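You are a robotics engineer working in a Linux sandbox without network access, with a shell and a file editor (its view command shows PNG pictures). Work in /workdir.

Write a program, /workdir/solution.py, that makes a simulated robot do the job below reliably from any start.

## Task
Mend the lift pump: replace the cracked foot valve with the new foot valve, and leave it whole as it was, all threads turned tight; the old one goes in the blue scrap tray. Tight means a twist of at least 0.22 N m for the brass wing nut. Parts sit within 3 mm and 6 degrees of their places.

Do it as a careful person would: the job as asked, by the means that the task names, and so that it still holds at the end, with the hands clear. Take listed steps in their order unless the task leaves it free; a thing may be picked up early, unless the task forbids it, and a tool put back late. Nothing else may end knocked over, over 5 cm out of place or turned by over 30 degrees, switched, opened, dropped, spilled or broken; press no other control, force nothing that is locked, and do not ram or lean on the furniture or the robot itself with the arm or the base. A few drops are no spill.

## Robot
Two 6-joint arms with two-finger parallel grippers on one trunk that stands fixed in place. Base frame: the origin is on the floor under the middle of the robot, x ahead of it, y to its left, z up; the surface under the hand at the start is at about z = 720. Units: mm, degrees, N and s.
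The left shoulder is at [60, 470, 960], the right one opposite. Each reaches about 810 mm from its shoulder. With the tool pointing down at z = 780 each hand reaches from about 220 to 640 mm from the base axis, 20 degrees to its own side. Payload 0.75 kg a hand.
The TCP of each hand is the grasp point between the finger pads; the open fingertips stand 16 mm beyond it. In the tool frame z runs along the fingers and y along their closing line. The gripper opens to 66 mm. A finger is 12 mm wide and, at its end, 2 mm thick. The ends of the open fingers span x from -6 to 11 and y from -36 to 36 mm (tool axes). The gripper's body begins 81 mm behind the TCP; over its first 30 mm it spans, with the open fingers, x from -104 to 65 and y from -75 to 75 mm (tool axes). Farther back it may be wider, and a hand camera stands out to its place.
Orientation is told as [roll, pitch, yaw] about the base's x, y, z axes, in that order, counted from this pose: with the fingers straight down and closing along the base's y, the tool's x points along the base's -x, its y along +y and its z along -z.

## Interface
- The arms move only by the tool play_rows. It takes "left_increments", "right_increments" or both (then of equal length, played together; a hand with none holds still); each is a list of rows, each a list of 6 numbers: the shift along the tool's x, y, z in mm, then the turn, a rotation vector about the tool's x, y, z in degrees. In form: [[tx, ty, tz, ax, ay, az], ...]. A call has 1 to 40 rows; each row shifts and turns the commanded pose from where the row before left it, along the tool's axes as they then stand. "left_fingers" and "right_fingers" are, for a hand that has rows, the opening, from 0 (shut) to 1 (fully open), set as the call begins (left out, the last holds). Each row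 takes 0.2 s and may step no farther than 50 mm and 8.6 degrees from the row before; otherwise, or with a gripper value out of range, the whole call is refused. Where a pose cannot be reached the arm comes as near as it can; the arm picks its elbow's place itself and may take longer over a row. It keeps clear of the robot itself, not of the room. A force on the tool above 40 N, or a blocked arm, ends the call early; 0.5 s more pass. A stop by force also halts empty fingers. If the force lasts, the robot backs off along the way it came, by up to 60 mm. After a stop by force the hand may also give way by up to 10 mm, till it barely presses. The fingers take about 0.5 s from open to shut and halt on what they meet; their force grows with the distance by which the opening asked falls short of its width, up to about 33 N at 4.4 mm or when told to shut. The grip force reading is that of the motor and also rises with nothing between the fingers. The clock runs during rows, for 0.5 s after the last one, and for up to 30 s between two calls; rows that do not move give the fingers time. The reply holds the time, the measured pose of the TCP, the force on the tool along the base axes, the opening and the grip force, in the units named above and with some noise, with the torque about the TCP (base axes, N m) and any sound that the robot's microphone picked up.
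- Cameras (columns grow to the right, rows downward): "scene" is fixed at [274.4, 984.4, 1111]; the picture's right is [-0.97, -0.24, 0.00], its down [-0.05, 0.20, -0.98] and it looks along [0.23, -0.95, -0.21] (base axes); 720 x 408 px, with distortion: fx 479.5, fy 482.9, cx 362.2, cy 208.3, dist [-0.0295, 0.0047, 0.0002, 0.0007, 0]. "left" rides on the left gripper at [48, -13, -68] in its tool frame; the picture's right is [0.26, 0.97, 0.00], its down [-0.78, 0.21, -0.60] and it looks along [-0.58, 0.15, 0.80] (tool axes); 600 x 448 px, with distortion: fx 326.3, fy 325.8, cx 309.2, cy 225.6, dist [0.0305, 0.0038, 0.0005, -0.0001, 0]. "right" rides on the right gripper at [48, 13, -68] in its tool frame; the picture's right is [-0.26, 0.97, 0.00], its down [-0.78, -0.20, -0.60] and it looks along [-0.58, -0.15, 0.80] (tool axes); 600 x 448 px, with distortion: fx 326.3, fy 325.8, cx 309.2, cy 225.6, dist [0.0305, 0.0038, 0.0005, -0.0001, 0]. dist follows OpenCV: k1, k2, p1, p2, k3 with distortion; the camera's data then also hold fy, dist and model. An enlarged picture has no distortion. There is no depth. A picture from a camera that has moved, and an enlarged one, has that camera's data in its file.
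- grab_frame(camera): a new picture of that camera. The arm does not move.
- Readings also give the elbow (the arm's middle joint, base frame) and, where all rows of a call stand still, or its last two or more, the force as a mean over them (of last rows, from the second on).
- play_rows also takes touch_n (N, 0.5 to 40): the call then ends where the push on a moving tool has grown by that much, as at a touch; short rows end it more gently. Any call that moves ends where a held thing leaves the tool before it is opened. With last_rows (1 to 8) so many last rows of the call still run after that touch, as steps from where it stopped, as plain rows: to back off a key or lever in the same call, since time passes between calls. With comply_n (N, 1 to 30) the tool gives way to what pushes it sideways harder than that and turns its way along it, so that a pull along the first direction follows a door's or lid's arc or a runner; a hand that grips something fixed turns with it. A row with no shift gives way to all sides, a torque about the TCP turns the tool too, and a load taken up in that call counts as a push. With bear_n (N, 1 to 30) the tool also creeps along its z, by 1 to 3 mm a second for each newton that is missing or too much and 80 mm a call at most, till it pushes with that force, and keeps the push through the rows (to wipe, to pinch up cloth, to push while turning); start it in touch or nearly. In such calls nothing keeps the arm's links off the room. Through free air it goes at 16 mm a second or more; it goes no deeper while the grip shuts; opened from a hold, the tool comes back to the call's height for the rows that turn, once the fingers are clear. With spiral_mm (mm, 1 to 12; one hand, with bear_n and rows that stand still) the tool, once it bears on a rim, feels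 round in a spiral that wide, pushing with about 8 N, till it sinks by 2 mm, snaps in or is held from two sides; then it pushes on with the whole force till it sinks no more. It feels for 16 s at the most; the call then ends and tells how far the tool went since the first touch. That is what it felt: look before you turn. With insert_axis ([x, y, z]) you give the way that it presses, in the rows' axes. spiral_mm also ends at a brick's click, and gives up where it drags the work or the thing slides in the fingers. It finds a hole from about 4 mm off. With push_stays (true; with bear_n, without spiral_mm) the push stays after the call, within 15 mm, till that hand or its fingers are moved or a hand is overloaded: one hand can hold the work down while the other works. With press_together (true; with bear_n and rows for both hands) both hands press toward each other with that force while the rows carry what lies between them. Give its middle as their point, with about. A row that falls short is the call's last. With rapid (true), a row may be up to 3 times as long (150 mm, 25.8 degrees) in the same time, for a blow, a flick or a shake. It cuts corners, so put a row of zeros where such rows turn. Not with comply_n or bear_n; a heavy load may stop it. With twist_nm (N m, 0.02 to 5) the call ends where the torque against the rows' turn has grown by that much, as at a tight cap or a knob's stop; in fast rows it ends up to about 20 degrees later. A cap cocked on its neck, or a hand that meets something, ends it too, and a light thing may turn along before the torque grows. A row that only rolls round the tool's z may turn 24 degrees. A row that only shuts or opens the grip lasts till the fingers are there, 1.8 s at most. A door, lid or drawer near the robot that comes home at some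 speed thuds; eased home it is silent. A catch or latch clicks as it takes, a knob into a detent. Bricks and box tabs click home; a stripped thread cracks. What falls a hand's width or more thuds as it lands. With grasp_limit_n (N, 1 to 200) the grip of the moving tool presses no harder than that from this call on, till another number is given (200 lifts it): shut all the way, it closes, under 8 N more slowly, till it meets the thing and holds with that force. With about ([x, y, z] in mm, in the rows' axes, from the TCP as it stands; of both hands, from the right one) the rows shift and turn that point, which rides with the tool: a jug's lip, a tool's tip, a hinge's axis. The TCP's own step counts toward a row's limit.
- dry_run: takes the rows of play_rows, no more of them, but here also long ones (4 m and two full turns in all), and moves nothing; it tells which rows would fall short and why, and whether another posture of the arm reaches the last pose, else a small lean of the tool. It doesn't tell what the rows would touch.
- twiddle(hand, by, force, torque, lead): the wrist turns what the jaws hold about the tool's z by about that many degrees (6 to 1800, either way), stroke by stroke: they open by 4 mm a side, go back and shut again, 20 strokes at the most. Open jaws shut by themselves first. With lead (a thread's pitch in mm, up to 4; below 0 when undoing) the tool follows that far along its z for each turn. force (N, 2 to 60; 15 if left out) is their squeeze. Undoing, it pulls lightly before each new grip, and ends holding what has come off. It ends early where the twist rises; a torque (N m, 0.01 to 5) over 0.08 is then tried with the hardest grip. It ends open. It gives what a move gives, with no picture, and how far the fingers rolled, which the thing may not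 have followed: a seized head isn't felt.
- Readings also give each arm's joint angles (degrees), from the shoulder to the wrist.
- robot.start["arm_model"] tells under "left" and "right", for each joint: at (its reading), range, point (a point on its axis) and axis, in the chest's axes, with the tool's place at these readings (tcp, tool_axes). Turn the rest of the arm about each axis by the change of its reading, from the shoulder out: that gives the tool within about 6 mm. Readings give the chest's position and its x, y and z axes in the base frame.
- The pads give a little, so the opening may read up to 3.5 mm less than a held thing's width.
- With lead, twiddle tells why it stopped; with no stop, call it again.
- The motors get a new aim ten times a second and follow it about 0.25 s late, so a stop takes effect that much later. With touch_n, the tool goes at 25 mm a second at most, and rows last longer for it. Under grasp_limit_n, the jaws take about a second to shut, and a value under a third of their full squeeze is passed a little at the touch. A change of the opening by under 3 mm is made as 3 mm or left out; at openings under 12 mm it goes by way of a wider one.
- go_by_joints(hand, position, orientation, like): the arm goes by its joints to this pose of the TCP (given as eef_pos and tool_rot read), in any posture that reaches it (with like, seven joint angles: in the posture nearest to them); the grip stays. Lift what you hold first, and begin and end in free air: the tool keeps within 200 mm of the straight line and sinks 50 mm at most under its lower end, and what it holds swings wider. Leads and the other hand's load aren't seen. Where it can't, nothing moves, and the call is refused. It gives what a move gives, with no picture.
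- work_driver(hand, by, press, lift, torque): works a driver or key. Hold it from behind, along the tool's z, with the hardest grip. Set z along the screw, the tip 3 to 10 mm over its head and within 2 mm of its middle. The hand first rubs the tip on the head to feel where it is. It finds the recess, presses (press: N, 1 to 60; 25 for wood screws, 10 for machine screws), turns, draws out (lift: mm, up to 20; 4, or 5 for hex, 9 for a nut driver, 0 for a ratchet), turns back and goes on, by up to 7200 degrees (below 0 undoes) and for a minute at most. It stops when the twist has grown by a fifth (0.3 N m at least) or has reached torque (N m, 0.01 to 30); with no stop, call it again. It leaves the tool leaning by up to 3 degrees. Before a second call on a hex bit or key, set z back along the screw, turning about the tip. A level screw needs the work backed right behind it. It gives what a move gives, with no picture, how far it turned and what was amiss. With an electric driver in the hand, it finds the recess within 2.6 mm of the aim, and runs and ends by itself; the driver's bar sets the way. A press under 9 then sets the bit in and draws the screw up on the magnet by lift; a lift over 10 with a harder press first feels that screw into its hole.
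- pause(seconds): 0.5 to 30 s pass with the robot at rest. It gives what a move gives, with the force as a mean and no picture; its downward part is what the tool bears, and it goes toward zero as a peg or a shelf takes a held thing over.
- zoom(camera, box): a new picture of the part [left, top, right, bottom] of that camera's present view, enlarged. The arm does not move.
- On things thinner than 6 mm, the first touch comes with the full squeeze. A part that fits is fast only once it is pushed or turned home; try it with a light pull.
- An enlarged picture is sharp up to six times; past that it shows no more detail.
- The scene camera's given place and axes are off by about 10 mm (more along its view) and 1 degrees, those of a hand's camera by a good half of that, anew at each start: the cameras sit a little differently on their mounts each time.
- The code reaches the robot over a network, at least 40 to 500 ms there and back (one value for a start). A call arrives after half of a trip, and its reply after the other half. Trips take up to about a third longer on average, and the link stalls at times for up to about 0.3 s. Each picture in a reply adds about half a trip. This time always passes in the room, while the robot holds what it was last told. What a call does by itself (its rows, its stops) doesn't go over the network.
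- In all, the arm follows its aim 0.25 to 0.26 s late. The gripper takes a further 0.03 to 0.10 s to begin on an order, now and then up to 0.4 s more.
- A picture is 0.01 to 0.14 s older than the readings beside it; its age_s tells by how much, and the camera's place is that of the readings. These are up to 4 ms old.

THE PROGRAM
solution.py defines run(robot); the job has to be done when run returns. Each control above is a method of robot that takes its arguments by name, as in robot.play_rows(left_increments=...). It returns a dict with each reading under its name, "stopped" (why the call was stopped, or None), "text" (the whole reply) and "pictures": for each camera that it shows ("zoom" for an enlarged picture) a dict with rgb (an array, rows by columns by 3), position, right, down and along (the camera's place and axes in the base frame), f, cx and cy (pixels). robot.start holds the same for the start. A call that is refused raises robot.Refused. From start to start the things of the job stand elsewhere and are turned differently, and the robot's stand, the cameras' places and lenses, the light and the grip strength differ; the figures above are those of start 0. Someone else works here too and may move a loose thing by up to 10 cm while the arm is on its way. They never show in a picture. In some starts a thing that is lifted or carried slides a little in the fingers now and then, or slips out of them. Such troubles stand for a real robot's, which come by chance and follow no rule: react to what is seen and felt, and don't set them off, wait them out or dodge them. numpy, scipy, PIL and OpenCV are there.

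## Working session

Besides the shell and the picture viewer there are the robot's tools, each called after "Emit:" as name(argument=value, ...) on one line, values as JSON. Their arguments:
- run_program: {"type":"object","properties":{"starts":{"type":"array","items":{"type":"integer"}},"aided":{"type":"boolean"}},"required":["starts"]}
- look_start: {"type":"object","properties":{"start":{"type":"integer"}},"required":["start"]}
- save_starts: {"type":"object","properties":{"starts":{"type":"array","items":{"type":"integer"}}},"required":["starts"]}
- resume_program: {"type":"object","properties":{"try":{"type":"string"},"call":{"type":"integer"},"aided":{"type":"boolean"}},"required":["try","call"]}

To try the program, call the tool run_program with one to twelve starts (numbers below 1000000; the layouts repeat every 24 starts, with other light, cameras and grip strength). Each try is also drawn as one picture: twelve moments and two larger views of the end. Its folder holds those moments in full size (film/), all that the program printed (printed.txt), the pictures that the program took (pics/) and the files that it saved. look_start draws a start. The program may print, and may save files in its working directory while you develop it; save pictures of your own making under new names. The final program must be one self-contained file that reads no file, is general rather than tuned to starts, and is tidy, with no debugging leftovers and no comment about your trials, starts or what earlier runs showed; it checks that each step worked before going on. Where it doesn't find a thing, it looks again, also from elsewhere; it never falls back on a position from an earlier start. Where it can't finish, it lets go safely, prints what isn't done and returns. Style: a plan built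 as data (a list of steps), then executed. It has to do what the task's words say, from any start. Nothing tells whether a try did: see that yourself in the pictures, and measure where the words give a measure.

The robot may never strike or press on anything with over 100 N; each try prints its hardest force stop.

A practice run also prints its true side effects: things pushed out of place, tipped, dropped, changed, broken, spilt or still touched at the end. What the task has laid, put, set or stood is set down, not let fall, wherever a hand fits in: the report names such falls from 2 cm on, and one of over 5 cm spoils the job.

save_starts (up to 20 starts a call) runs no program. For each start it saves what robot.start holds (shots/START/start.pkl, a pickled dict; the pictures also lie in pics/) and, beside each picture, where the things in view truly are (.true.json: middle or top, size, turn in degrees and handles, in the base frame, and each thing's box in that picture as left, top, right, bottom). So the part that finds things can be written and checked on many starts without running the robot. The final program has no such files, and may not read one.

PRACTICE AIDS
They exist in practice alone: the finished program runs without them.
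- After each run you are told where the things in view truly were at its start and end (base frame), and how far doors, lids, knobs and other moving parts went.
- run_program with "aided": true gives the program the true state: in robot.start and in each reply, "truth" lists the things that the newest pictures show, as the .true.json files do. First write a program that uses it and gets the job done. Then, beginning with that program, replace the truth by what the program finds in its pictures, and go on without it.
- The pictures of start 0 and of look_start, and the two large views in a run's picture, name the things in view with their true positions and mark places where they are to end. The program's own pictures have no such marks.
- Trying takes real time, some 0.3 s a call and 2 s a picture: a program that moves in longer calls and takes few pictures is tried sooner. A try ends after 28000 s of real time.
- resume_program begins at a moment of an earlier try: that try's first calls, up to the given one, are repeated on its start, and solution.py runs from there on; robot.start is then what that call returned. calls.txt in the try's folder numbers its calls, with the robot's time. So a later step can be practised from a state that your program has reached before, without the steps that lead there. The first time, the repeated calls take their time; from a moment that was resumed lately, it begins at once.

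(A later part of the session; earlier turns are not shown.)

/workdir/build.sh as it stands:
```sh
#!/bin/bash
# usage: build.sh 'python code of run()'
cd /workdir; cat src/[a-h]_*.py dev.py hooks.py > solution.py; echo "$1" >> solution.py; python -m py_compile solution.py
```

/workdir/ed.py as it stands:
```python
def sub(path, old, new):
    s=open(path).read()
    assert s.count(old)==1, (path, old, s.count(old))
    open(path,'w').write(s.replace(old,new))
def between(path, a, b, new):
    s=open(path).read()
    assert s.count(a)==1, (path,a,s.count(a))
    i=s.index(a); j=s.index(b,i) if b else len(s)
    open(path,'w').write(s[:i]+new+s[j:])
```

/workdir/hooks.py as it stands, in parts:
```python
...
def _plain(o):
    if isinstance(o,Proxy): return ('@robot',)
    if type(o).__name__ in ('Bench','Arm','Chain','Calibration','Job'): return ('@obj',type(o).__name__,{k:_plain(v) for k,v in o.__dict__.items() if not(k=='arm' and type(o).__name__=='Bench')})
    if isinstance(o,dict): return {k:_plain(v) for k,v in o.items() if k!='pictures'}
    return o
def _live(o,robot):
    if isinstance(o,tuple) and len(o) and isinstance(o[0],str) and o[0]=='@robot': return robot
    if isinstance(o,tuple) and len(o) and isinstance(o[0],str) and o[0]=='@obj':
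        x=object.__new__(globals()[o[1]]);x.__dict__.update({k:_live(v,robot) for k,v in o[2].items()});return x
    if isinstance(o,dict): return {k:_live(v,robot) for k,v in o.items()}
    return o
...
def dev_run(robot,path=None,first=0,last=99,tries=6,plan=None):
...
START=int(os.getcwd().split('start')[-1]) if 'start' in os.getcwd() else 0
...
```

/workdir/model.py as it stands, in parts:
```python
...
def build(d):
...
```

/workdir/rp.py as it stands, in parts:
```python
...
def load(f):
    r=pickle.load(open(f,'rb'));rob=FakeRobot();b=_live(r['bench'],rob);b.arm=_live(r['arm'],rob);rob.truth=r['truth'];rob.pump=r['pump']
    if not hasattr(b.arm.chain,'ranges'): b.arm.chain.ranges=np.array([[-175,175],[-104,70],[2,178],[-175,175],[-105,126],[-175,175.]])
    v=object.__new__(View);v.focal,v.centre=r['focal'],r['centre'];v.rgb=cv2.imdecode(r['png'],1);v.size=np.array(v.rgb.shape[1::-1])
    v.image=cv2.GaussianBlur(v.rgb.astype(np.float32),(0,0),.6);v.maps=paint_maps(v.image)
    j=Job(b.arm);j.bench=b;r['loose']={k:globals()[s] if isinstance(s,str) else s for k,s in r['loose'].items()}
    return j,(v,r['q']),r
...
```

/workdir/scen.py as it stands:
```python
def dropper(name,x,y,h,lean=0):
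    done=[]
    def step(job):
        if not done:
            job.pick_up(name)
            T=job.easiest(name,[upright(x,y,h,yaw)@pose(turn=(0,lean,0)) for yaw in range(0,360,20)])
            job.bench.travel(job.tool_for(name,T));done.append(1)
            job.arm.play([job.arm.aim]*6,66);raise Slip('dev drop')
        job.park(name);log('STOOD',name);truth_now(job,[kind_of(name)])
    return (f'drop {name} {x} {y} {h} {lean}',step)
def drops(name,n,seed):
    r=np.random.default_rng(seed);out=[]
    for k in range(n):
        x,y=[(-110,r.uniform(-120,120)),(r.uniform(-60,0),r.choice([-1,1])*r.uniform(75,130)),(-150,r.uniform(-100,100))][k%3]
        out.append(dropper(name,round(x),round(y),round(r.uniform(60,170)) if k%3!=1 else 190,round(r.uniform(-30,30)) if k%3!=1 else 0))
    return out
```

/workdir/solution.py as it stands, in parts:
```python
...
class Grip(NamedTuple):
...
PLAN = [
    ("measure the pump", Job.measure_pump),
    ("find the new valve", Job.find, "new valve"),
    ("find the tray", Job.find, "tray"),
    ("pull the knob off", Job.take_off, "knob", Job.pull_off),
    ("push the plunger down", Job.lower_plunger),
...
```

Emit:
run_program(starts=[7,31,2,16,17,18,19,20,21], aided=true)

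```text
start 7: the program crashed; ended at 6 s after 1 calls; force stops 0; side effects: none; picture: runs/027_start7/film.png
truly, at the start (base frame, mm): new foot valve middle [416.0, -46.0, 732.0], turned 129.0 degrees; pump barrel middle [539.0, -143.0, 810.0], turned -135.0 degrees; pump plunger middle [555.0, -159.0, 844.0], turned -135.0 degrees; pump head middle [555.0, -159.0, 872.0], turned -135.0 degrees; brass wing nut middle [592.0, -122.0, 884.0], turned -135.0 degrees; brass wing nut middle [518.0, -196.0, 884.0], turned -135.0 degrees; red pump knob middle [555.0, -159.0, 913.0], turned -135.0 degrees; blue scrap tray top [276.0, -332.0, 724.0], turned -135.0 degrees; blue scrap tray middle [276.0, -332.0, 734.0], turned -135.0 degrees
truly, at the end (base frame, mm): new foot valve middle [416.0, -46.0, 732.0], turned 129.0 degrees; pump barrel middle [539.0, -143.0, 810.0], turned -135.0 degrees; pump plunger middle [555.0, -159.0, 844.0], turned -135.0 degrees; pump head middle [555.0, -159.0, 872.0], turned -135.0 degrees; brass wing nut middle [592.0, -122.0, 884.0], turned -135.0 degrees; brass wing nut middle [518.0, -196.0, 884.0], turned -135.0 degrees; red pump knob middle [555.0, -159.0, 913.0], turned -135.0 degrees; blue scrap tray top [276.0, -332.0, 724.0], turned -135.0 degrees; blue scrap tray middle [276.0, -332.0, 734.0], turned -135.0 degrees
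Traceback (most recent call last):
  File "solution.py", line 1976, in run
    if START in (7,31,2,15): dev_run(robot)
                             ~~~~~~~^^^^^^^
  File "solution.py", line 1945, in dev_run
    ckpt(job,i);log('=====',i,words,f'real {time.time()-t0:.0f}')
    ~~~~^^^^^^^
  File "solution.py", line 1927, in ckpt
    pickle.dump((_plain(job),r.n,r.start['pictures']['scene'],r.pump),open(f'ck_{name}.pkl','wb'));log('CKPT',name,'call',r.n)
    ~~~~~~~~~~~^^^^^^^^^^^^^^^^^^^^^^^^^^^^^^^^^^^^^^^^^^^^^^^^^^^^^^^^^^^^^^^^^^^^^^^^^^^^^^^^^^^
_pickle.PicklingError: Can't pickle <class '<run_path>.Grip'>: import of module '<run_path>' failed

start 31: the program crashed; ended at 5 s after 1 calls; force stops 0; side effects: none; picture: runs/027_start31/film.png
truly, at the start (base frame, mm): new foot valve middle [416.0, -46.0, 732.0], turned 129.0 degrees; pump barrel middle [539.0, -143.0, 810.0], turned -135.0 degrees; pump plunger middle [555.0, -159.0, 844.0], turned -135.0 degrees; pump head middle [555.0, -159.0, 872.0], turned -135.0 degrees; brass wing nut middle [592.0, -122.0, 884.0], turned -135.0 degrees; brass wing nut middle [518.0, -196.0, 884.0], turned -135.0 degrees; red pump knob middle [555.0, -159.0, 913.0], turned -135.0 degrees; blue scrap tray top [276.0, -332.0, 724.0], turned -135.0 degrees; blue scrap tray middle [276.0, -332.0, 734.0], turned -135.0 degrees
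truly, at the end (base frame, mm): new foot valve middle [416.0, -46.0, 732.0], turned 129.0 degrees; pump barrel middle [539.0, -143.0, 810.0], turned -135.0 degrees; pump plunger middle [555.0, -159.0, 844.0], turned -135.0 degrees; pump head middle [555.0, -159.0, 872.0], turned -135.0 degrees; brass wing nut middle [592.0, -122.0, 884.0], turned -135.0 degrees; brass wing nut middle [518.0, -196.0, 884.0], turned -135.0 degrees; red pump knob middle [555.0, -159.0, 913.0], turned -135.0 degrees; blue scrap tray top [276.0, -332.0, 724.0], turned -135.0 degrees; blue scrap tray middle [276.0, -332.0, 734.0], turned -135.0 degrees
Traceback (most recent call last):
  File "solution.py", line 1976, in run
    if START in (7,31,2,15): dev_run(robot)
                             ~~~~~~~^^^^^^^
  File "solution.py", line 1945, in dev_run
    ckpt(job,i);log('=====',i,words,f'real {time.time()-t0:.0f}')
    ~~~~^^^^^^^
  File "solution.py", line 1927, in ckpt
    pickle.dump((_plain(job),r.n,r.start['pictures']['scene'],r.pump),open(f'ck_{name}.pkl','wb'));log('CKPT',name,'call',r.n)
    ~~~~~~~~~~~^^^^^^^^^^^^^^^^^^^^^^^^^^^^^^^^^^^^^^^^^^^^^^^^^^^^^^^^^^^^^^^^^^^^^^^^^^^^^^^^^^^
_pickle.PicklingError: Can't pickle <class '<run_path>.Grip'>: import of module '<run_path>' failed

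start 2: the program crashed; ended at 6 s after 1 calls; force stops 0; side effects: none; picture: runs/027_start2/film.png
truly, at the start (base frame, mm): new foot valve middle [391.0, 263.0, 732.0], turned 102.0 degrees; pump barrel middle [532.0, 280.0, 810.0], turned -90.0 degrees; pump plunger middle [555.0, 280.0, 844.0], turned -90.0 degrees; pump head middle [555.0, 280.0, 872.0], turned -90.0 degrees; brass wing nut middle [555.0, 332.0, 884.0], turned -90.0 degrees; brass wing nut middle [555.0, 228.0, 884.0], turned -90.0 degrees; red pump knob middle [555.0, 280.0, 913.0], turned -90.0 degrees; blue scrap tray top [480.0, -40.0, 724.0], turned -90.0 degrees; blue scrap tray middle [480.0, -40.0, 734.0], turned -90.0 degrees
truly, at the end (base frame, mm): new foot valve middle [391.0, 263.0, 732.0], turned 102.0 degrees; pump barrel middle [532.0, 280.0, 810.0], turned -90.0 degrees; pump plunger middle [555.0, 280.0, 844.0], turned -90.0 degrees; pump head middle [555.0, 280.0, 872.0], turned -90.0 degrees; brass wing nut middle [555.0, 332.0, 884.0], turned -90.0 degrees; brass wing nut middle [555.0, 228.0, 884.0], turned -90.0 degrees; red pump knob middle [555.0, 280.0, 913.0], turned -90.0 degrees; blue scrap tray top [480.0, -40.0, 724.0], turned -90.0 degrees; brass bush middle [375.0, -546.0, 731.0], turned -90.0 degrees; brass bush middle [445.0, -540.0, 731.0], turned -90.0 degrees; pale roller middle [570.0, -547.0, 793.0], turned -90.0 degrees; brass bush middle [375.0, -614.0, 731.0], turned -90.0 degrees; brass bush middle [445.0, -608.0, 731.0], turned -90.0 degrees; pale roller middle [570.0, -625.0, 793.0], turned -90.0 degrees; brass bush middle [375.0, -682.0, 731.0], turned -90.0 degrees; brass bush middle [445.0, -676.0, 731.0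], turned -90.0 degrees
Traceback (most recent call last):
  File "solution.py", line 1976, in run
    if START in (7,31,2,15): dev_run(robot)
                             ~~~~~~~^^^^^^^
  File "solution.py", line 1945, in dev_run
    ckpt(job,i);log('=====',i,words,f'real {time.time()-t0:.0f}')
    ~~~~^^^^^^^
  File "solution.py", line 1927, in ckpt
    pickle.dump((_plain(job),r.n,r.start['pictures']['scene'],r.pump),open(f'ck_{name}.pkl','wb'));log('CKPT',name,'call',r.n)
    ~~~~~~~~~~~^^^^^^^^^^^^^^^^^^^^^^^^^^^^^^^^^^^^^^^^^^^^^^^^^^^^^^^^^^^^^^^^^^^^^^^^^^^^^^^^^^^
_pickle.PicklingError: Can't pickle <class '<run_path>.Grip'>: import of module '<run_path>' failed

start 16: the program crashed; ended at 0 s after 0 calls; force stops 0; side effects: none; picture: runs/027_start16/film.png
truly, at the start (base frame, mm): new foot valve middle [351.0, 443.0, 732.0], turned 23.0 degrees; pump barrel middle [432.0, 280.0, 810.0], turned -90.0 degrees; pump plunger middle [455.0, 280.0, 844.0], turned -90.0 degrees; pump head middle [455.0, 280.0, 872.0], turned -90.0 degrees; brass wing nut middle [455.0, 332.0, 884.0], turned -90.0 degrees; brass wing nut middle [455.0, 228.0, 884.0], turned -90.0 degrees; red pump knob middle [455.0, 280.0, 913.0], turned -90.0 degrees; blue scrap tray top [380.0, -40.0, 724.0], turned -90.0 degrees; pale roller middle [470.0, -547.0, 793.0], turned -90.0 degrees; pale roller middle [470.0, -625.0, 793.0], turned -90.0 degrees; brass bush middle [345.0, -540.0, 731.0], turned -90.0 degrees; brass bush middle [275.0, -546.0, 731.0], turned -90.0 degrees; brass bush middle [345.0, -608.0, 731.0], turned -90.0 degrees; roller holder middle [470.0, -625.0, 734.0], turned -90.0 degrees; dark king roller middle [470.0, -703.0, 805.0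], turned -90.0 degrees; brass bush middle [275.0, -614.0, 731.0], turned -90.0 degrees
truly, at the end (base frame, mm): new foot valve middle [351.0, 443.0, 732.0], turned 23.0 degrees; pump barrel middle [432.0, 280.0, 810.0], turned -90.0 degrees; pump plunger middle [455.0, 280.0, 844.0], turned -90.0 degrees; pump head middle [455.0, 280.0, 872.0], turned -90.0 degrees; brass wing nut middle [455.0, 332.0, 884.0], turned -90.0 degrees; brass wing nut middle [455.0, 228.0, 884.0], turned -90.0 degrees; red pump knob middle [455.0, 280.0, 913.0], turned -90.0 degrees; blue scrap tray top [380.0, -40.0, 724.0], turned -90.0 degrees; pale roller middle [470.0, -547.0, 793.0], turned -90.0 degrees; pale roller middle [470.0, -625.0, 793.0], turned -90.0 degrees; brass bush middle [345.0, -540.0, 731.0], turned -90.0 degrees; brass bush middle [275.0, -546.0, 731.0], turned -90.0 degrees; brass bush middle [345.0, -608.0, 731.0], turned -90.0 degrees; roller holder middle [470.0, -625.0, 734.0], turned -90.0 degrees; dark king roller middle [470.0, -703.0, 805.0], turned -90.0 degrees; brass bush middle [275.0, -614.0, 731.0], turned -90.0 degrees
Traceback (most recent call last):
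  File "solution.py", line 1977, in run
    elif START in (16,17): dev_run(robot,plan=PLAN[:3]+drops('new valve',8,START))
                           ~~~~~~~^^^^^^^^^^^^^^^^^^^^^^^^^^^^^^^^^^^^^^^^^^^^^^^^
  File "solution.py", line 1945, in dev_run
    ckpt(job,i);log('=====',i,words,f'real {time.time()-t0:.0f}')
    ~~~~^^^^^^^
  File "solution.py", line 1927, in ckpt
    pickle.dump((_plain(job),r.n,r.start['pictures']['scene'],r.pump),open(f'ck_{name}.pkl','wb'));log('CKPT',name,'call',r.n)
    ~~~~~~~~~~~^^^^^^^^^^^^^^^^^^^^^^^^^^^^^^^^^^^^^^^^^^^^^^^^^^^^^^^^^^^^^^^^^^^^^^^^^^^^^^^^^^^
_pickle.PicklingError: Can't pickle <class '<run_path>.Grip'>: import of module '<run_path>' failed

start 17: the program crashed; ended at 6 s after 1 calls; force stops 0; side effects: none; picture: runs/027_start17/film.png
truly, at the start (base frame, mm): new foot valve middle [399.0, 271.0, 732.0], turned -156.0 degrees; pump barrel middle [532.0, 280.0, 810.0], turned -90.0 degrees; pump plunger middle [555.0, 280.0, 844.0], turned -90.0 degrees; pump head middle [555.0, 280.0, 872.0], turned -90.0 degrees; brass wing nut middle [555.0, 332.0, 884.0], turned -90.0 degrees; brass wing nut middle [555.0, 228.0, 884.0], turned -90.0 degrees; red pump knob middle [555.0, 280.0, 913.0], turned -90.0 degrees; blue scrap tray top [480.0, -40.0, 724.0], turned -90.0 degrees; blue scrap tray middle [480.0, -40.0, 734.0], turned -90.0 degrees
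truly, at the end (base frame, mm): new foot valve middle [399.0, 271.0, 732.0], turned -156.0 degrees; pump barrel middle [532.0, 280.0, 810.0], turned -90.0 degrees; pump plunger middle [555.0, 280.0, 844.0], turned -90.0 degrees; pump head middle [555.0, 280.0, 872.0], turned -90.0 degrees; brass wing nut middle [555.0, 332.0, 884.0], turned -90.0 degrees; brass wing nut middle [555.0, 228.0, 884.0], turned -90.0 degrees; red pump knob middle [555.0, 280.0, 913.0], turned -90.0 degrees; blue scrap tray top [480.0, -40.0, 724.0], turned -90.0 degrees; brass bush middle [375.0, -546.0, 731.0], turned -90.0 degrees; brass bush middle [445.0, -540.0, 731.0], turned -90.0 degrees; pale roller middle [570.0, -547.0, 793.0], turned -90.0 degrees; brass bush middle [375.0, -614.0, 731.0], turned -90.0 degrees; brass bush middle [445.0, -608.0, 731.0], turned -90.0 degrees; pale roller middle [570.0, -625.0, 793.0], turned -90.0 degrees; brass bush middle [375.0, -682.0, 731.0], turned -90.0 degrees; brass bush middle [445.0, -676.0, 731.0], turned -90.0 degrees
Traceback (most recent call last):
  File "solution.py", line 1977, in run
    elif START in (16,17): dev_run(robot,plan=PLAN[:3]+drops('new valve',8,START))
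                           ~~~~~~~^^^^^^^^^^^^^^^^^^^^^^^^^^^^^^^^^^^^^^^^^^^^^^^^
  File "solution.py", line 1945, in dev_run
    ckpt(job,i);log('=====',i,words,f'real {time.time()-t0:.0f}')
    ~~~~^^^^^^^
  File "solution.py", line 1927, in ckpt
    pickle.dump((_plain(job),r.n,r.start['pictures']['scene'],r.pump),open(f'ck_{name}.pkl','wb'));log('CKPT',name,'call',r.n)
    ~~~~~~~~~~~^^^^^^^^^^^^^^^^^^^^^^^^^^^^^^^^^^^^^^^^^^^^^^^^^^^^^^^^^^^^^^^^^^^^^^^^^^^^^^^^^^^
_pickle.PicklingError: Can't pickle <class '<run_path>.Grip'>: import of module '<run_path>' failed

start 18: the program crashed; ended at 6 s after 1 calls; force stops 0; side effects: none; picture: runs/027_start18/film.png
truly, at the start (base frame, mm): new foot valve middle [433.0, 305.0, 732.0], turned -167.0 degrees; pump barrel middle [532.0, 280.0, 810.0], turned -90.0 degrees; pump head middle [555.0, 280.0, 872.0], turned -90.0 degrees; brass wing nut middle [555.0, 332.0, 884.0], turned -90.0 degrees; brass wing nut middle [555.0, 228.0, 884.0], turned -90.0 degrees; red pump knob middle [555.0, 280.0, 913.0], turned -90.0 degrees; blue scrap tray top [480.0, -40.0, 724.0], turned -90.0 degrees; blue scrap tray middle [480.0, -40.0, 734.0], turned -90.0 degrees
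truly, at the end (base frame, mm): new foot valve middle [433.0, 305.0, 732.0], turned -167.0 degrees; pump barrel middle [532.0, 280.0, 810.0], turned -90.0 degrees; pump head middle [555.0, 280.0, 872.0], turned -90.0 degrees; brass wing nut middle [555.0, 332.0, 884.0], turned -90.0 degrees; brass wing nut middle [555.0, 228.0, 884.0], turned -90.0 degrees; red pump knob middle [555.0, 280.0, 913.0], turned -90.0 degrees; blue scrap tray top [480.0, -40.0, 724.0], turned -90.0 degrees; brass bush middle [375.0, -546.0, 731.0], turned -90.0 degrees; brass bush middle [445.0, -540.0, 731.0], turned -90.0 degrees; pale roller middle [570.0, -547.0, 793.0], turned -90.0 degrees; brass bush middle [375.0, -614.0, 731.0], turned -90.0 degrees; brass bush middle [445.0, -608.0, 731.0], turned -90.0 degrees; pale roller middle [570.0, -625.0, 793.0], turned -90.0 degrees; brass bush middle [375.0, -682.0, 731.0], turned -90.0 degrees; brass bush middle [445.0, -676.0, 731.0], turned -90.0 degrees; roller holder middle [570.0, -625.0, 734.0], turned -90.0 degrees
Traceback (most recent call last):
  File "solution.py", line 1978, in run
    elif START in (18,19): dev_run(robot,plan=PLAN[:5]+drops('knob',8,START))
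                           ~~~~~~~^^^^^^^^^^^^^^^^^^^^^^^^^^^^^^^^^^^^^^^^^^^
  File "solution.py", line 1945, in dev_run
    ckpt(job,i);log('=====',i,words,f'real {time.time()-t0:.0f}')
    ~~~~^^^^^^^
  File "solution.py", line 1927, in ckpt
    pickle.dump((_plain(job),r.n,r.start['pictures']['scene'],r.pump),open(f'ck_{name}.pkl','wb'));log('CKPT',name,'call',r.n)
    ~~~~~~~~~~~^^^^^^^^^^^^^^^^^^^^^^^^^^^^^^^^^^^^^^^^^^^^^^^^^^^^^^^^^^^^^^^^^^^^^^^^^^^^^^^^^^^
_pickle.PicklingError: Can't pickle <class '<run_path>.Grip'>: import of module '<run_path>' failed

start 19: the program crashed; ended at 0 s after 0 calls; force stops 0; side effects: none; picture: runs/027_start19/film.png
truly, at the start (base frame, mm): new foot valve middle [303.0, 319.0, 732.0], turned -178.0 degrees; pump barrel middle [432.0, 330.0, 810.0], turned -90.0 degrees; pump head middle [455.0, 330.0, 872.0], turned -90.0 degrees; brass wing nut middle [455.0, 382.0, 884.0], turned -90.0 degrees; brass wing nut middle [455.0, 278.0, 884.0], turned -90.0 degrees; red pump knob middle [455.0, 330.0, 913.0], turned -90.0 degrees; blue scrap tray top [380.0, 10.0, 724.0], turned -90.0 degrees; pale roller middle [470.0, -497.0, 793.0], turned -90.0 degrees; pale roller middle [470.0, -575.0, 793.0], turned -90.0 degrees; brass bush middle [345.0, -490.0, 731.0], turned -90.0 degrees; brass bush middle [345.0, -558.0, 731.0], turned -90.0 degrees; dark king roller middle [470.0, -653.0, 805.0], turned -90.0 degrees; roller holder middle [470.0, -575.0, 734.0], turned -90.0 degrees; brass bush middle [345.0, -626.0, 731.0], turned -90.0 degrees; wing nut middle [300.0, -715.0, 733.0], turned -20.0 degrees
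truly, at the end (base frame, mm): new foot valve middle [303.0, 319.0, 732.0], turned -178.0 degrees; pump barrel middle [432.0, 330.0, 810.0], turned -90.0 degrees; pump head middle [455.0, 330.0, 872.0], turned -90.0 degrees; brass wing nut middle [455.0, 382.0, 884.0], turned -90.0 degrees; brass wing nut middle [455.0, 278.0, 884.0], turned -90.0 degrees; red pump knob middle [455.0, 330.0, 913.0], turned -90.0 degrees; blue scrap tray top [380.0, 10.0, 724.0], turned -90.0 degrees; pale roller middle [470.0, -497.0, 793.0], turned -90.0 degrees; pale roller middle [470.0, -575.0, 793.0], turned -90.0 degrees; brass bush middle [345.0, -490.0, 731.0], turned -90.0 degrees; brass bush middle [345.0, -558.0, 731.0], turned -90.0 degrees; dark king roller middle [470.0, -653.0, 805.0], turned -90.0 degrees; roller holder middle [470.0, -575.0, 734.0], turned -90.0 degrees; brass bush middle [345.0, -626.0, 731.0], turned -90.0 degrees; wing nut middle [300.0, -715.0, 733.0], turned -20.0 degrees
Traceback (most recent call last):
  File "solution.py", line 1978, in run
    elif START in (18,19): dev_run(robot,plan=PLAN[:5]+drops('knob',8,START))
                           ~~~~~~~^^^^^^^^^^^^^^^^^^^^^^^^^^^^^^^^^^^^^^^^^^^
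  File "solution.py", line 1945, in dev_run
    ckpt(job,i);log('=====',i,words,f'real {time.time()-t0:.0f}')
    ~~~~^^^^^^^
  File "solution.py", line 1927, in ckpt
    pickle.dump((_plain(job),r.n,r.start['pictures']['scene'],r.pump),open(f'ck_{name}.pkl','wb'));log('CKPT',name,'call',r.n)
    ~~~~~~~~~~~^^^^^^^^^^^^^^^^^^^^^^^^^^^^^^^^^^^^^^^^^^^^^^^^^^^^^^^^^^^^^^^^^^^^^^^^^^^^^^^^^^^
_pickle.PicklingError: Can't pickle <class '<run_path>.Grip'>: import of module '<run_path>' failed

start 20: the program crashed; ended at 0 s after 0 calls; force stops 0; side effects: none; picture: runs/027_start20/film.png
truly, at the start (base frame, mm): new foot valve middle [303.0, 236.0, 732.0], turned 156.0 degrees; pump barrel middle [432.0, 280.0, 810.0], turned -90.0 degrees; pump head middle [455.0, 280.0, 872.0], turned -90.0 degrees; brass wing nut middle [455.0, 332.0, 884.0], turned -90.0 degrees; brass wing nut middle [455.0, 228.0, 884.0], turned -90.0 degrees; red pump knob middle [455.0, 280.0, 913.0], turned -90.0 degrees; blue scrap tray top [380.0, -40.0, 724.0], turned -90.0 degrees; pale roller middle [470.0, -547.0, 793.0], turned -90.0 degrees; pale roller middle [470.0, -625.0, 793.0], turned -90.0 degrees; brass bush middle [345.0, -540.0, 731.0], turned -90.0 degrees; brass bush middle [275.0, -546.0, 731.0], turned -90.0 degrees; brass bush middle [345.0, -608.0, 731.0], turned -90.0 degrees; roller holder middle [470.0, -625.0, 734.0], turned -90.0 degrees; dark king roller middle [470.0, -703.0, 805.0], turned -90.0 degrees; brass bush middle [275.0, -614.0, 731.0], turned -90.0 degrees; brass bush middle [345.0, -676.0, 731.0], turned -90.0 degrees
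truly, at the end (base frame, mm): new foot valve middle [303.0, 236.0, 732.0], turned 156.0 degrees; pump barrel middle [432.0, 280.0, 810.0], turned -90.0 degrees; pump head middle [455.0, 280.0, 872.0], turned -90.0 degrees; brass wing nut middle [455.0, 332.0, 884.0], turned -90.0 degrees; brass wing nut middle [455.0, 228.0, 884.0], turned -90.0 degrees; red pump knob middle [455.0, 280.0, 913.0], turned -90.0 degrees; blue scrap tray top [380.0, -40.0, 724.0], turned -90.0 degrees; pale roller middle [470.0, -547.0, 793.0], turned -90.0 degrees; pale roller middle [470.0, -625.0, 793.0], turned -90.0 degrees; brass bush middle [345.0, -540.0, 731.0], turned -90.0 degrees; brass bush middle [275.0, -546.0, 731.0], turned -90.0 degrees; brass bush middle [345.0, -608.0, 731.0], turned -90.0 degrees; roller holder middle [470.0, -625.0, 734.0], turned -90.0 degrees; dark king roller middle [470.0, -703.0, 805.0], turned -90.0 degrees; brass bush middle [275.0, -614.0, 731.0], turned -90.0 degrees; brass bush middle [345.0, -676.0, 731.0], turned -90.0 degrees
Traceback (most recent call last):
  File "solution.py", line 1979, in run
    else: dev_run(robot,plan=PLAN[:6]+drops('left nut',7,START))
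          ~~~~~~~^^^^^^^^^^^^^^^^^^^^^^^^^^^^^^^^^^^^^^^^^^^^^^^
  File "solution.py", line 1945, in dev_run
    ckpt(job,i);log('=====',i,words,f'real {time.time()-t0:.0f}')
    ~~~~^^^^^^^
  File "solution.py", line 1927, in ckpt
    pickle.dump((_plain(job),r.n,r.start['pictures']['scene'],r.pump),open(f'ck_{name}.pkl','wb'));log('CKPT',name,'call',r.n)
    ~~~~~~~~~~~^^^^^^^^^^^^^^^^^^^^^^^^^^^^^^^^^^^^^^^^^^^^^^^^^^^^^^^^^^^^^^^^^^^^^^^^^^^^^^^^^^^
_pickle.PicklingError: Can't pickle <class '<run_path>.Grip'>: import of module '<run_path>' failed

start 21: the program crashed; ended at 6 s after 1 calls; force stops 0; side effects: none; picture: runs/027_start21/film.png
truly, at the start (base frame, mm): new foot valve middle [389.0, 350.0, 732.0], turned 29.0 degrees; pump barrel middle [532.0, 280.0, 810.0], turned -90.0 degrees; pump plunger middle [555.0, 280.0, 844.0], turned -90.0 degrees; pump head middle [555.0, 280.0, 872.0], turned -90.0 degrees; brass wing nut middle [555.0, 332.0, 884.0], turned -90.0 degrees; brass wing nut middle [555.0, 228.0, 884.0], turned -90.0 degrees; red pump knob middle [555.0, 280.0, 913.0], turned -90.0 degrees; blue scrap tray top [480.0, -40.0, 724.0], turned -90.0 degrees; blue scrap tray middle [480.0, -40.0, 734.0], turned -90.0 degrees
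truly, at the end (base frame, mm): new foot valve middle [389.0, 350.0, 732.0], turned 29.0 degrees; pump barrel middle [532.0, 280.0, 810.0], turned -90.0 degrees; pump plunger middle [555.0, 280.0, 844.0], turned -90.0 degrees; pump head middle [555.0, 280.0, 872.0], turned -90.0 degrees; brass wing nut middle [555.0, 332.0, 884.0], turned -90.0 degrees; brass wing nut middle [555.0, 228.0, 884.0], turned -90.0 degrees; red pump knob middle [555.0, 280.0, 913.0], turned -90.0 degrees; blue scrap tray top [480.0, -40.0, 724.0], turned -90.0 degrees; brass bush middle [375.0, -546.0, 731.0], turned -90.0 degrees; brass bush middle [445.0, -540.0, 731.0], turned -90.0 degrees; pale roller middle [570.0, -547.0, 793.0], turned -90.0 degrees; brass bush middle [375.0, -614.0, 731.0], turned -90.0 degrees; brass bush middle [445.0, -608.0, 731.0], turned -90.0 degrees; pale roller middle [570.0, -625.0, 793.0], turned -90.0 degrees; brass bush middle [375.0, -682.0, 731.0], turned -90.0 degrees; brass bush middle [445.0, -676.0, 731.0], turned -90.0 degrees
Traceback (most recent call last):
  File "solution.py", line 1979, in run
    else: dev_run(robot,plan=PLAN[:6]+drops('left nut',7,START))
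          ~~~~~~~^^^^^^^^^^^^^^^^^^^^^^^^^^^^^^^^^^^^^^^^^^^^^^^
  File "solution.py", line 1945, in dev_run
    ckpt(job,i);log('=====',i,words,f'real {time.time()-t0:.0f}')
    ~~~~^^^^^^^
  File "solution.py", line 1927, in ckpt
    pickle.dump((_plain(job),r.n,r.start['pictures']['scene'],r.pump),open(f'ck_{name}.pkl','wb'));log('CKPT',name,'call',r.n)
    ~~~~~~~~~~~^^^^^^^^^^^^^^^^^^^^^^^^^^^^^^^^^^^^^^^^^^^^^^^^^^^^^^^^^^^^^^^^^^^^^^^^^^^^^^^^^^^
_pickle.PicklingError: Can't pickle <class '<run_path>.Grip'>: import of module '<run_path>' failed
```

```bash
cd /workdir && rm -rf runs/027_* && python - <<'E'
from ed import *
sub('hooks.py',"    if isinstance(o,Proxy): return ('@robot',)\n","    if isinstance(o,Proxy): return ('@robot',)\n    if isinstance(o,Grip): return ('@grip',*o)\n")
sub('hooks.py',"o[0]=='@robot': return robot\n","o[0]=='@robot': return robot\n    if isinstance(o,tuple) and len(o) and isinstance(o[0],str) and o[0]=='@grip': return Grip(*o[1:])\n")
E
cat > mk.sh <<'E'
#!/bin/bash
cd /workdir; ./build.sh "$(cat scen.py)
$(cat plan.py)"
E
chmod +x mk.sh; cat > plan.py <<'E'
def run(robot):
    if START in (7,31,2,15): dev_run(robot)
    elif START in (16,17): dev_run(robot,plan=PLAN[:3]+drops('new valve',8,START))
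    elif START in (18,19): dev_run(robot,plan=PLAN[:5]+drops('knob',8,START))
    else: dev_run(robot,plan=PLAN[:6]+drops('left nut',7,START))
E
./mk.sh; cat > smoke.py <<'E'
# runs the steps against a kinematic stand-in with vision stubbed out, to catch plain errors and planning dead ends
import runpy,sys,pickle,os,numpy as np,json,glob,time
os.makedirs('/tmp/smoke',exist_ok=True)
def go(n):
    os.chdir('/tmp/smoke')
    G=runpy.run_path('/workdir/solution.py');G=G['run'].__globals__ if G['run'].__globals__.get('Arm') else G
    s=pickle.load(open(f'/workdir/shots/{n}/start.pkl','rb'))
    class R:
        start=s;Refused=KeyError
        def play_rows(self,**k): return s
    job=G['Job'](G['Arm'](G['Proxy'](R()),'left'));G['ckpt'](job,'x');print('ckpt ok')
go(0)
E
python smoke.py
```

```text
ckpt ok
```

Emit:
run_program(starts=[7,31,2,16,18,19,20,21], aided=true)

```text
start 7: the program ran to its end; ended at 1009 s after 493 calls; force stops 0; side effects: lift nut0 is still touched; picture: runs/028_start7/film.png
truly, at the start (base frame, mm): new foot valve middle [416.0, -46.0, 732.0], turned 129.0 degrees; pump barrel middle [539.0, -143.0, 810.0], turned -135.0 degrees; pump plunger middle [555.0, -159.0, 844.0], turned -135.0 degrees; pump head middle [555.0, -159.0, 872.0], turned -135.0 degrees; brass wing nut middle [592.0, -122.0, 884.0], turned -135.0 degrees; brass wing nut middle [518.0, -196.0, 884.0], turned -135.0 degrees; red pump knob middle [555.0, -159.0, 913.0], turned -135.0 degrees; blue scrap tray top [276.0, -332.0, 724.0], turned -135.0 degrees; blue scrap tray middle [276.0, -332.0, 734.0], turned -135.0 degrees
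truly, at the end (base frame, mm): new foot valve middle [416.0, -46.0, 732.0], turned 129.0 degrees; pump barrel middle [539.0, -144.0, 810.0], turned -135.0 degrees; pump plunger middle [554.0, -160.0, 845.0], turned -136.0 degrees; pump head middle [554.0, -159.0, 872.0], turned -135.0 degrees; brass wing nut middle [592.0, -122.0, 884.0], turned -135.0 degrees; brass wing nut middle [518.0, -196.0, 884.0], turned -135.0 degrees; red pump knob middle [377.0, -142.0, 738.0], turned -117.0 degrees; leaflet middle [793.0, -250.0, 853.0], turned -136.0 degrees; blue scrap tray middle [276.0, -332.0, 734.0], turned -135.0 degrees
trouble 5 the fingers missed the left nut
trouble 5 the fingers missed the left nut
trouble 5 the fingers missed the left nut
trouble 5 a part slipped out of the fingers
trouble 5 a part slipped out of the fingers
trouble 5 the fingers missed the left nut
failed 5 unscrew the left wing nut

start 31: the program ran to its end; ended at 1492 s after 929 calls; force stops 0; side effects: lift nut0 is still touched; picture: runs/028_start31/film.png
truly, at the start (base frame, mm): new foot valve middle [416.0, -46.0, 732.0], turned 129.0 degrees; pump barrel middle [539.0, -143.0, 810.0], turned -135.0 degrees; pump plunger middle [555.0, -159.0, 844.0], turned -135.0 degrees; pump head middle [555.0, -159.0, 872.0], turned -135.0 degrees; brass wing nut middle [592.0, -122.0, 884.0], turned -135.0 degrees; brass wing nut middle [518.0, -196.0, 884.0], turned -135.0 degrees; red pump knob middle [555.0, -159.0, 913.0], turned -135.0 degrees; blue scrap tray top [276.0, -332.0, 724.0], turned -135.0 degrees; blue scrap tray middle [276.0, -332.0, 734.0], turned -135.0 degrees
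truly, at the end (base frame, mm): new foot valve middle [416.0, -46.0, 732.0], turned 129.0 degrees; pump barrel middle [538.0, -143.0, 810.0], turned -135.0 degrees; pump plunger middle [555.0, -160.0, 844.0], turned -135.0 degrees; pump head middle [555.0, -159.0, 872.0], turned -136.0 degrees; brass wing nut middle [592.0, -122.0, 884.0], turned -135.0 degrees; brass wing nut middle [518.0, -196.0, 884.0], turned -135.0 degrees; red pump knob middle [380.0, -148.0, 738.0], turned -120.0 degrees; blue scrap tray top [276.0, -332.0, 724.0], turned -135.0 degrees; leaflet middle [793.0, -250.0, 853.0], turned -136.0 degrees; blue scrap tray middle [276.0, -332.0, 734.0], turned -135.0 degrees
trouble 4 a part slipped out of the fingers
trouble 5 the fingers missed the left nut
trouble 5 the fingers missed the left nut
trouble 5 the fingers missed the left nut
trouble 5 the fingers missed the left nut
trouble 5 the left nut does not come off
trouble 5 the left nut does not come off
failed 5 unscrew the left wing nut

start 2: the program ran to its end; ended at 1062 s after 630 calls; force stops 0; side effects: none; picture: runs/028_start2/film.png
truly, at the start (base frame, mm): new foot valve middle [391.0, 263.0, 732.0], turned 102.0 degrees; pump barrel middle [532.0, 280.0, 810.0], turned -90.0 degrees; pump plunger middle [555.0, 280.0, 844.0], turned -90.0 degrees; pump head middle [555.0, 280.0, 872.0], turned -90.0 degrees; brass wing nut middle [555.0, 332.0, 884.0], turned -90.0 degrees; brass wing nut middle [555.0, 228.0, 884.0], turned -90.0 degrees; red pump knob middle [555.0, 280.0, 913.0], turned -90.0 degrees; blue scrap tray top [480.0, -40.0, 724.0], turned -90.0 degrees; blue scrap tray middle [480.0, -40.0, 734.0], turned -90.0 degrees
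truly, at the end (base frame, mm): pump barrel middle [531.0, 279.0, 810.0], turned -89.0 degrees; pump plunger middle [554.0, 279.0, 844.0], turned -90.0 degrees; pump head middle [554.0, 280.0, 872.0], turned -90.0 degrees; brass wing nut middle [555.0, 332.0, 884.0], turned 37.0 degrees; brass wing nut middle [555.0, 228.0, 884.0], turned -95.0 degrees; red pump knob middle [554.0, 279.0, 913.0], turned -93.0 degrees; cracked foot valve middle [485.0, -36.0, 736.0], turned -104.0 degrees; blue scrap tray top [480.0, -40.0, 724.0], turned -90.0 degrees; brass bush middle [375.0, -546.0, 731.0], turned -90.0 degrees; brass bush middle [445.0, -540.0, 731.0], turned -90.0 degrees; pale roller middle [570.0, -547.0, 793.0], turned -90.0 degrees; brass bush middle [375.0, -614.0, 731.0], turned -90.0 degrees; brass bush middle [445.0, -608.0, 731.0], turned -90.0 degrees; pale roller middle [570.0, -625.0, 793.0], turned -90.0 degrees; brass bush middle [375.0, -682.0, 731.0], turned -90.0 degrees; brass bush middle [445.0, -676.0, 731.0], turned -90.0 degrees
done

start 16: the program ran to its end; ended at 331 s after 180 calls; force stops 0; side effects: none; picture: runs/028_start16/film.png
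truly, at the start (base frame, mm): new foot valve middle [351.0, 443.0, 732.0], turned 23.0 degrees; pump barrel middle [432.0, 280.0, 810.0], turned -90.0 degrees; pump plunger middle [455.0, 280.0, 844.0], turned -90.0 degrees; pump head middle [455.0, 280.0, 872.0], turned -90.0 degrees; brass wing nut middle [455.0, 332.0, 884.0], turned -90.0 degrees; brass wing nut middle [455.0, 228.0, 884.0], turned -90.0 degrees; red pump knob middle [455.0, 280.0, 913.0], turned -90.0 degrees; blue scrap tray top [380.0, -40.0, 724.0], turned -90.0 degrees; pale roller middle [470.0, -547.0, 793.0], turned -90.0 degrees; pale roller middle [470.0, -625.0, 793.0], turned -90.0 degrees; brass bush middle [345.0, -540.0, 731.0], turned -90.0 degrees; brass bush middle [275.0, -546.0, 731.0], turned -90.0 degrees; brass bush middle [345.0, -608.0, 731.0], turned -90.0 degrees; roller holder middle [470.0, -625.0, 734.0], turned -90.0 degrees; dark king roller middle [470.0, -703.0, 805.0], turned -90.0 degrees; brass bush middle [275.0, -614.0, 731.0], turned -90.0 degrees
truly, at the end (base frame, mm): new foot valve middle [433.0, 543.0, 732.0], turned 80.0 degrees; pump barrel middle [432.0, 280.0, 810.0], turned -90.0 degrees; pump plunger middle [455.0, 280.0, 844.0], turned -90.0 degrees; pump head middle [455.0, 280.0, 872.0], turned -90.0 degrees; brass wing nut middle [455.0, 332.0, 884.0], turned -90.0 degrees; brass wing nut middle [455.0, 228.0, 884.0], turned -90.0 degrees; red pump knob middle [455.0, 280.0, 913.0], turned -90.0 degrees; blue scrap tray top [380.0, -40.0, 724.0], turned -90.0 degrees; pale roller middle [470.0, -547.0, 793.0], turned -90.0 degrees; pale roller middle [470.0, -625.0, 793.0], turned -90.0 degrees; brass bush middle [345.0, -540.0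, 731.0], turned -90.0 degrees; brass bush middle [275.0, -546.0, 731.0], turned -90.0 degrees; brass bush middle [345.0, -608.0, 731.0], turned -90.0 degrees; roller holder middle [470.0, -625.0, 734.0], turned -90.0 degrees; dark king roller middle [470.0, -703.0, 805.0], turned -90.0 degrees; brass bush middle [275.0, -614.0, 731.0], turned -90.0 degrees
trouble 3 dev drop
trouble 4 dev drop
trouble 5 dev drop
trouble 6 dev drop
trouble 7 dev drop
trouble 8 dev drop
trouble 9 dev drop
trouble 10 dev drop
done

start 18: the program ran to its end; ended at 553 s after 253 calls; force stops 0; side effects: lift knob on the floor; picture: runs/028_start18/film.png
truly, at the start (base frame, mm): new foot valve middle [433.0, 305.0, 732.0], turned -167.0 degrees; pump barrel middle [532.0, 280.0, 810.0], turned -90.0 degrees; pump head middle [555.0, 280.0, 872.0], turned -90.0 degrees; brass wing nut middle [555.0, 332.0, 884.0], turned -90.0 degrees; brass wing nut middle [555.0, 228.0, 884.0], turned -90.0 degrees; red pump knob middle [555.0, 280.0, 913.0], turned -90.0 degrees; blue scrap tray top [480.0, -40.0, 724.0], turned -90.0 degrees; blue scrap tray middle [480.0, -40.0, 734.0], turned -90.0 degrees
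truly, at the end (base frame, mm): new foot valve middle [433.0, 305.0, 732.0], turned -167.0 degrees; pump barrel middle [531.0, 280.0, 810.0], turned -90.0 degrees; pump plunger middle [555.0, 280.0, 844.0], turned -89.0 degrees; pump head middle [555.0, 280.0, 872.0], turned -90.0 degrees; brass wing nut middle [555.0, 332.0, 884.0], turned -90.0 degrees; brass wing nut middle [555.0, 228.0, 884.0], turned -90.0 degrees; blue scrap tray top [480.0, -40.0, 724.0], turned -90.0 degrees; leaflet middle [757.0, 188.0, 853.0], turned -90.0 degrees; brass bush middle [375.0, -546.0, 731.0], turned -90.0 degrees; brass bush middle [445.0, -540.0, 731.0], turned -90.0 degrees; pale roller middle [570.0, -547.0, 793.0], turned -90.0 degrees; brass bush middle [375.0, -614.0, 731.0], turned -90.0 degrees; brass bush middle [445.0, -608.0, 731.0], turned -90.0 degrees; pale roller middle [570.0, -625.0, 793.0], turned -90.0 degrees; brass bush middle [375.0, -682.0, 731.0], turned -90.0 degrees; brass bush middle [445.0, -676.0, 731.0], turned -90.0 degrees
trouble 5 dev drop
trouble 5 the knob is nowhere to be seen
trouble 5 the knob is nowhere to be seen
trouble 5 the knob is nowhere to be seen
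trouble 5 the knob is nowhere to be seen
trouble 5 the knob is nowhere to be seen
failed 5 drop knob -110 -24 122 9

start 19: the program ran to its end; ended at 512 s after 236 calls; force stops 0; side effects: lift knob on the floor; picture: runs/028_start19/film.png
truly, at the start (base frame, mm): new foot valve middle [303.0, 319.0, 732.0], turned -178.0 degrees; pump barrel middle [432.0, 330.0, 810.0], turned -90.0 degrees; pump head middle [455.0, 330.0, 872.0], turned -90.0 degrees; brass wing nut middle [455.0, 382.0, 884.0], turned -90.0 degrees; brass wing nut middle [455.0, 278.0, 884.0], turned -90.0 degrees; red pump knob middle [455.0, 330.0, 913.0], turned -90.0 degrees; blue scrap tray top [380.0, 10.0, 724.0], turned -90.0 degrees; pale roller middle [470.0, -497.0, 793.0], turned -90.0 degrees; pale roller middle [470.0, -575.0, 793.0], turned -90.0 degrees; brass bush middle [345.0, -490.0, 731.0], turned -90.0 degrees; brass bush middle [345.0, -558.0, 731.0], turned -90.0 degrees; dark king roller middle [470.0, -653.0, 805.0], turned -90.0 degrees; roller holder middle [470.0, -575.0, 734.0], turned -90.0 degrees; brass bush middle [345.0, -626.0, 731.0], turned -90.0 degrees; wing nut middle [300.0, -715.0, 733.0], turned -20.0 degrees
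truly, at the end (base frame, mm): new foot valve middle [303.0, 319.0, 732.0], turned -178.0 degrees; pump barrel middle [431.0, 330.0, 810.0], turned -90.0 degrees; pump plunger middle [454.0, 330.0, 844.0], turned -90.0 degrees; pump head middle [455.0, 330.0, 872.0], turned -90.0 degrees; brass wing nut middle [455.0, 382.0, 884.0], turned -90.0 degrees; brass wing nut middle [455.0, 278.0, 884.0], turned -90.0 degrees; blue scrap tray top [380.0, 10.0, 724.0], turned -90.0 degrees; pale roller middle [470.0, -497.0, 793.0], turned -90.0 degrees; pale roller middle [470.0, -575.0, 793.0], turned -90.0 degrees; brass bush middle [345.0, -490.0, 731.0], turned -90.0 degrees; brass bush middle [345.0, -558.0, 731.0], turned -90.0 degrees; dark king roller middle [470.0, -653.0, 805.0], turned -90.0 degrees; brass bush middle [275.0, -496.0, 731.0], turned -90.0 degrees; roller holder middle [470.0, -575.0, 734.0], turned -90.0 degrees; brass bush middle [345.0, -626.0, 731.0], turned -90.0 degrees; wing nut middle [300.0, -715.0, 733.0], turned -20.0 degrees
trouble 5 dev drop
trouble 5 the knob is nowhere to be seen
trouble 5 the knob is nowhere to be seen
trouble 5 the knob is nowhere to be seen
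trouble 5 the knob is nowhere to be seen
trouble 5 the knob is nowhere to be seen
failed 5 drop knob -110 -19 139 17

start 20: the program ran to its end; ended at 585 s after 244 calls; force stops 0; side effects: none; picture: runs/028_start20/film.png
truly, at the start (base frame, mm): new foot valve middle [303.0, 236.0, 732.0], turned 156.0 degrees; pump barrel middle [432.0, 280.0, 810.0], turned -90.0 degrees; pump head middle [455.0, 280.0, 872.0], turned -90.0 degrees; brass wing nut middle [455.0, 332.0, 884.0], turned -90.0 degrees; brass wing nut middle [455.0, 228.0, 884.0], turned -90.0 degrees; red pump knob middle [455.0, 280.0, 913.0], turned -90.0 degrees; blue scrap tray top [380.0, -40.0, 724.0], turned -90.0 degrees; pale roller middle [470.0, -547.0, 793.0], turned -90.0 degrees; pale roller middle [470.0, -625.0, 793.0], turned -90.0 degrees; brass bush middle [345.0, -540.0, 731.0], turned -90.0 degrees; brass bush middle [275.0, -546.0, 731.0], turned -90.0 degrees; brass bush middle [345.0, -608.0, 731.0], turned -90.0 degrees; roller holder middle [470.0, -625.0, 734.0], turned -90.0 degrees; dark king roller middle [470.0, -703.0, 805.0], turned -90.0 degrees; brass bush middle [275.0, -614.0, 731.0], turned -90.0 degrees; brass bush middle [345.0, -676.0, 731.0], turned -90.0 degrees
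truly, at the end (base frame, mm): new foot valve middle [303.0, 236.0, 732.0], turned 156.0 degrees; pump barrel middle [431.0, 281.0, 810.0], turned -90.0 degrees; pump plunger middle [454.0, 281.0, 844.0], turned -91.0 degrees; pump head middle [454.0, 280.0, 872.0], turned -90.0 degrees; brass wing nut middle [380.0, 226.0, 732.0], turned -101.0 degrees; brass wing nut middle [455.0, 228.0, 884.0], turned -90.0 degrees; red pump knob middle [405.0, 453.0, 738.0], turned -66.0 degrees; blue scrap tray top [380.0, -40.0, 724.0], turned -90.0 degrees; leaflet middle [697.0, 231.0, 853.0], turned -85.0 degrees; pale roller middle [470.0, -547.0, 793.0], turned -90.0 degrees; pale roller middle [470.0, -625.0, 793.0], turned -90.0 degrees; brass bush middle [345.0, -540.0, 731.0], turned -90.0 degrees; brass bush middle [275.0, -546.0, 731.0], turned -90.0 degrees; brass bush middle [345.0, -608.0, 731.0], turned -90.0 degrees; roller holder middle [470.0, -625.0, 734.0], turned -90.0 degrees; dark king roller middle [470.0, -703.0, 805.0], turned -90.0 degrees
trouble 6 dev drop
trouble 6 the left nut does not lie as it seemed to
trouble 7 the hand has no room at the left nut
trouble 7 the hand has no room at the left nut
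trouble 7 the hand has no room at the left nut
trouble 7 the hand has no room at the left nut
trouble 7 the hand has no room at the left nut
trouble 7 the hand has no room at the left nut
failed 7 drop left nut -18 -100 190 0

start 21: the program ran to its end; ended at 453 s after 250 calls; force stops 0; side effects: none; picture: runs/028_start21/film.png
truly, at the start (base frame, mm): new foot valve middle [389.0, 350.0, 732.0], turned 29.0 degrees; pump barrel middle [532.0, 280.0, 810.0], turned -90.0 degrees; pump plunger middle [555.0, 280.0, 844.0], turned -90.0 degrees; pump head middle [555.0, 280.0, 872.0], turned -90.0 degrees; brass wing nut middle [555.0, 332.0, 884.0], turned -90.0 degrees; brass wing nut middle [555.0, 228.0, 884.0], turned -90.0 degrees; red pump knob middle [555.0, 280.0, 913.0], turned -90.0 degrees; blue scrap tray top [480.0, -40.0, 724.0], turned -90.0 degrees; blue scrap tray middle [480.0, -40.0, 734.0], turned -90.0 degrees
truly, at the end (base frame, mm): new foot valve middle [389.0, 350.0, 732.0], turned 29.0 degrees; pump barrel middle [531.0, 280.0, 810.0], turned -90.0 degrees; pump plunger middle [554.0, 280.0, 844.0], turned -91.0 degrees; pump head middle [555.0, 280.0, 872.0], turned -90.0 degrees; brass wing nut middle [703.0, 482.0, 732.0], turned -149.0 degrees; brass wing nut middle [555.0, 228.0, 884.0], turned -90.0 degrees; red pump knob middle [426.0, 163.0, 738.0], turned -108.0 degrees; blue scrap tray top [480.0, -40.0, 724.0], turned -90.0 degrees; brass bush middle [375.0, -546.0, 731.0], turned -90.0 degrees; brass bush middle [445.0, -540.0, 731.0], turned -90.0 degrees; pale roller middle [570.0, -547.0, 793.0], turned -90.0 degrees; brass bush middle [375.0, -614.0, 731.0], turned -90.0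 degrees; brass bush middle [445.0, -608.0, 731.0], turned -90.0 degrees; pale roller middle [570.0, -625.0, 793.0], turned -90.0 degrees; brass bush middle [375.0, -682.0, 731.0], turned -90.0 degrees; brass bush middle [445.0, -676.0, 731.0], turned -90.0 degrees
trouble 6 dev drop
trouble 7 dev drop
trouble 8 the hand has no room at the left nut
trouble 8 the hand has no room at the left nut
trouble 8 the hand has no room at the left nut
trouble 8 the hand has no room at the left nut
trouble 8 the hand has no room at the left nut
trouble 8 the hand has no room at the left nut
failed 8 drop left nut -150 40 84 -19
```

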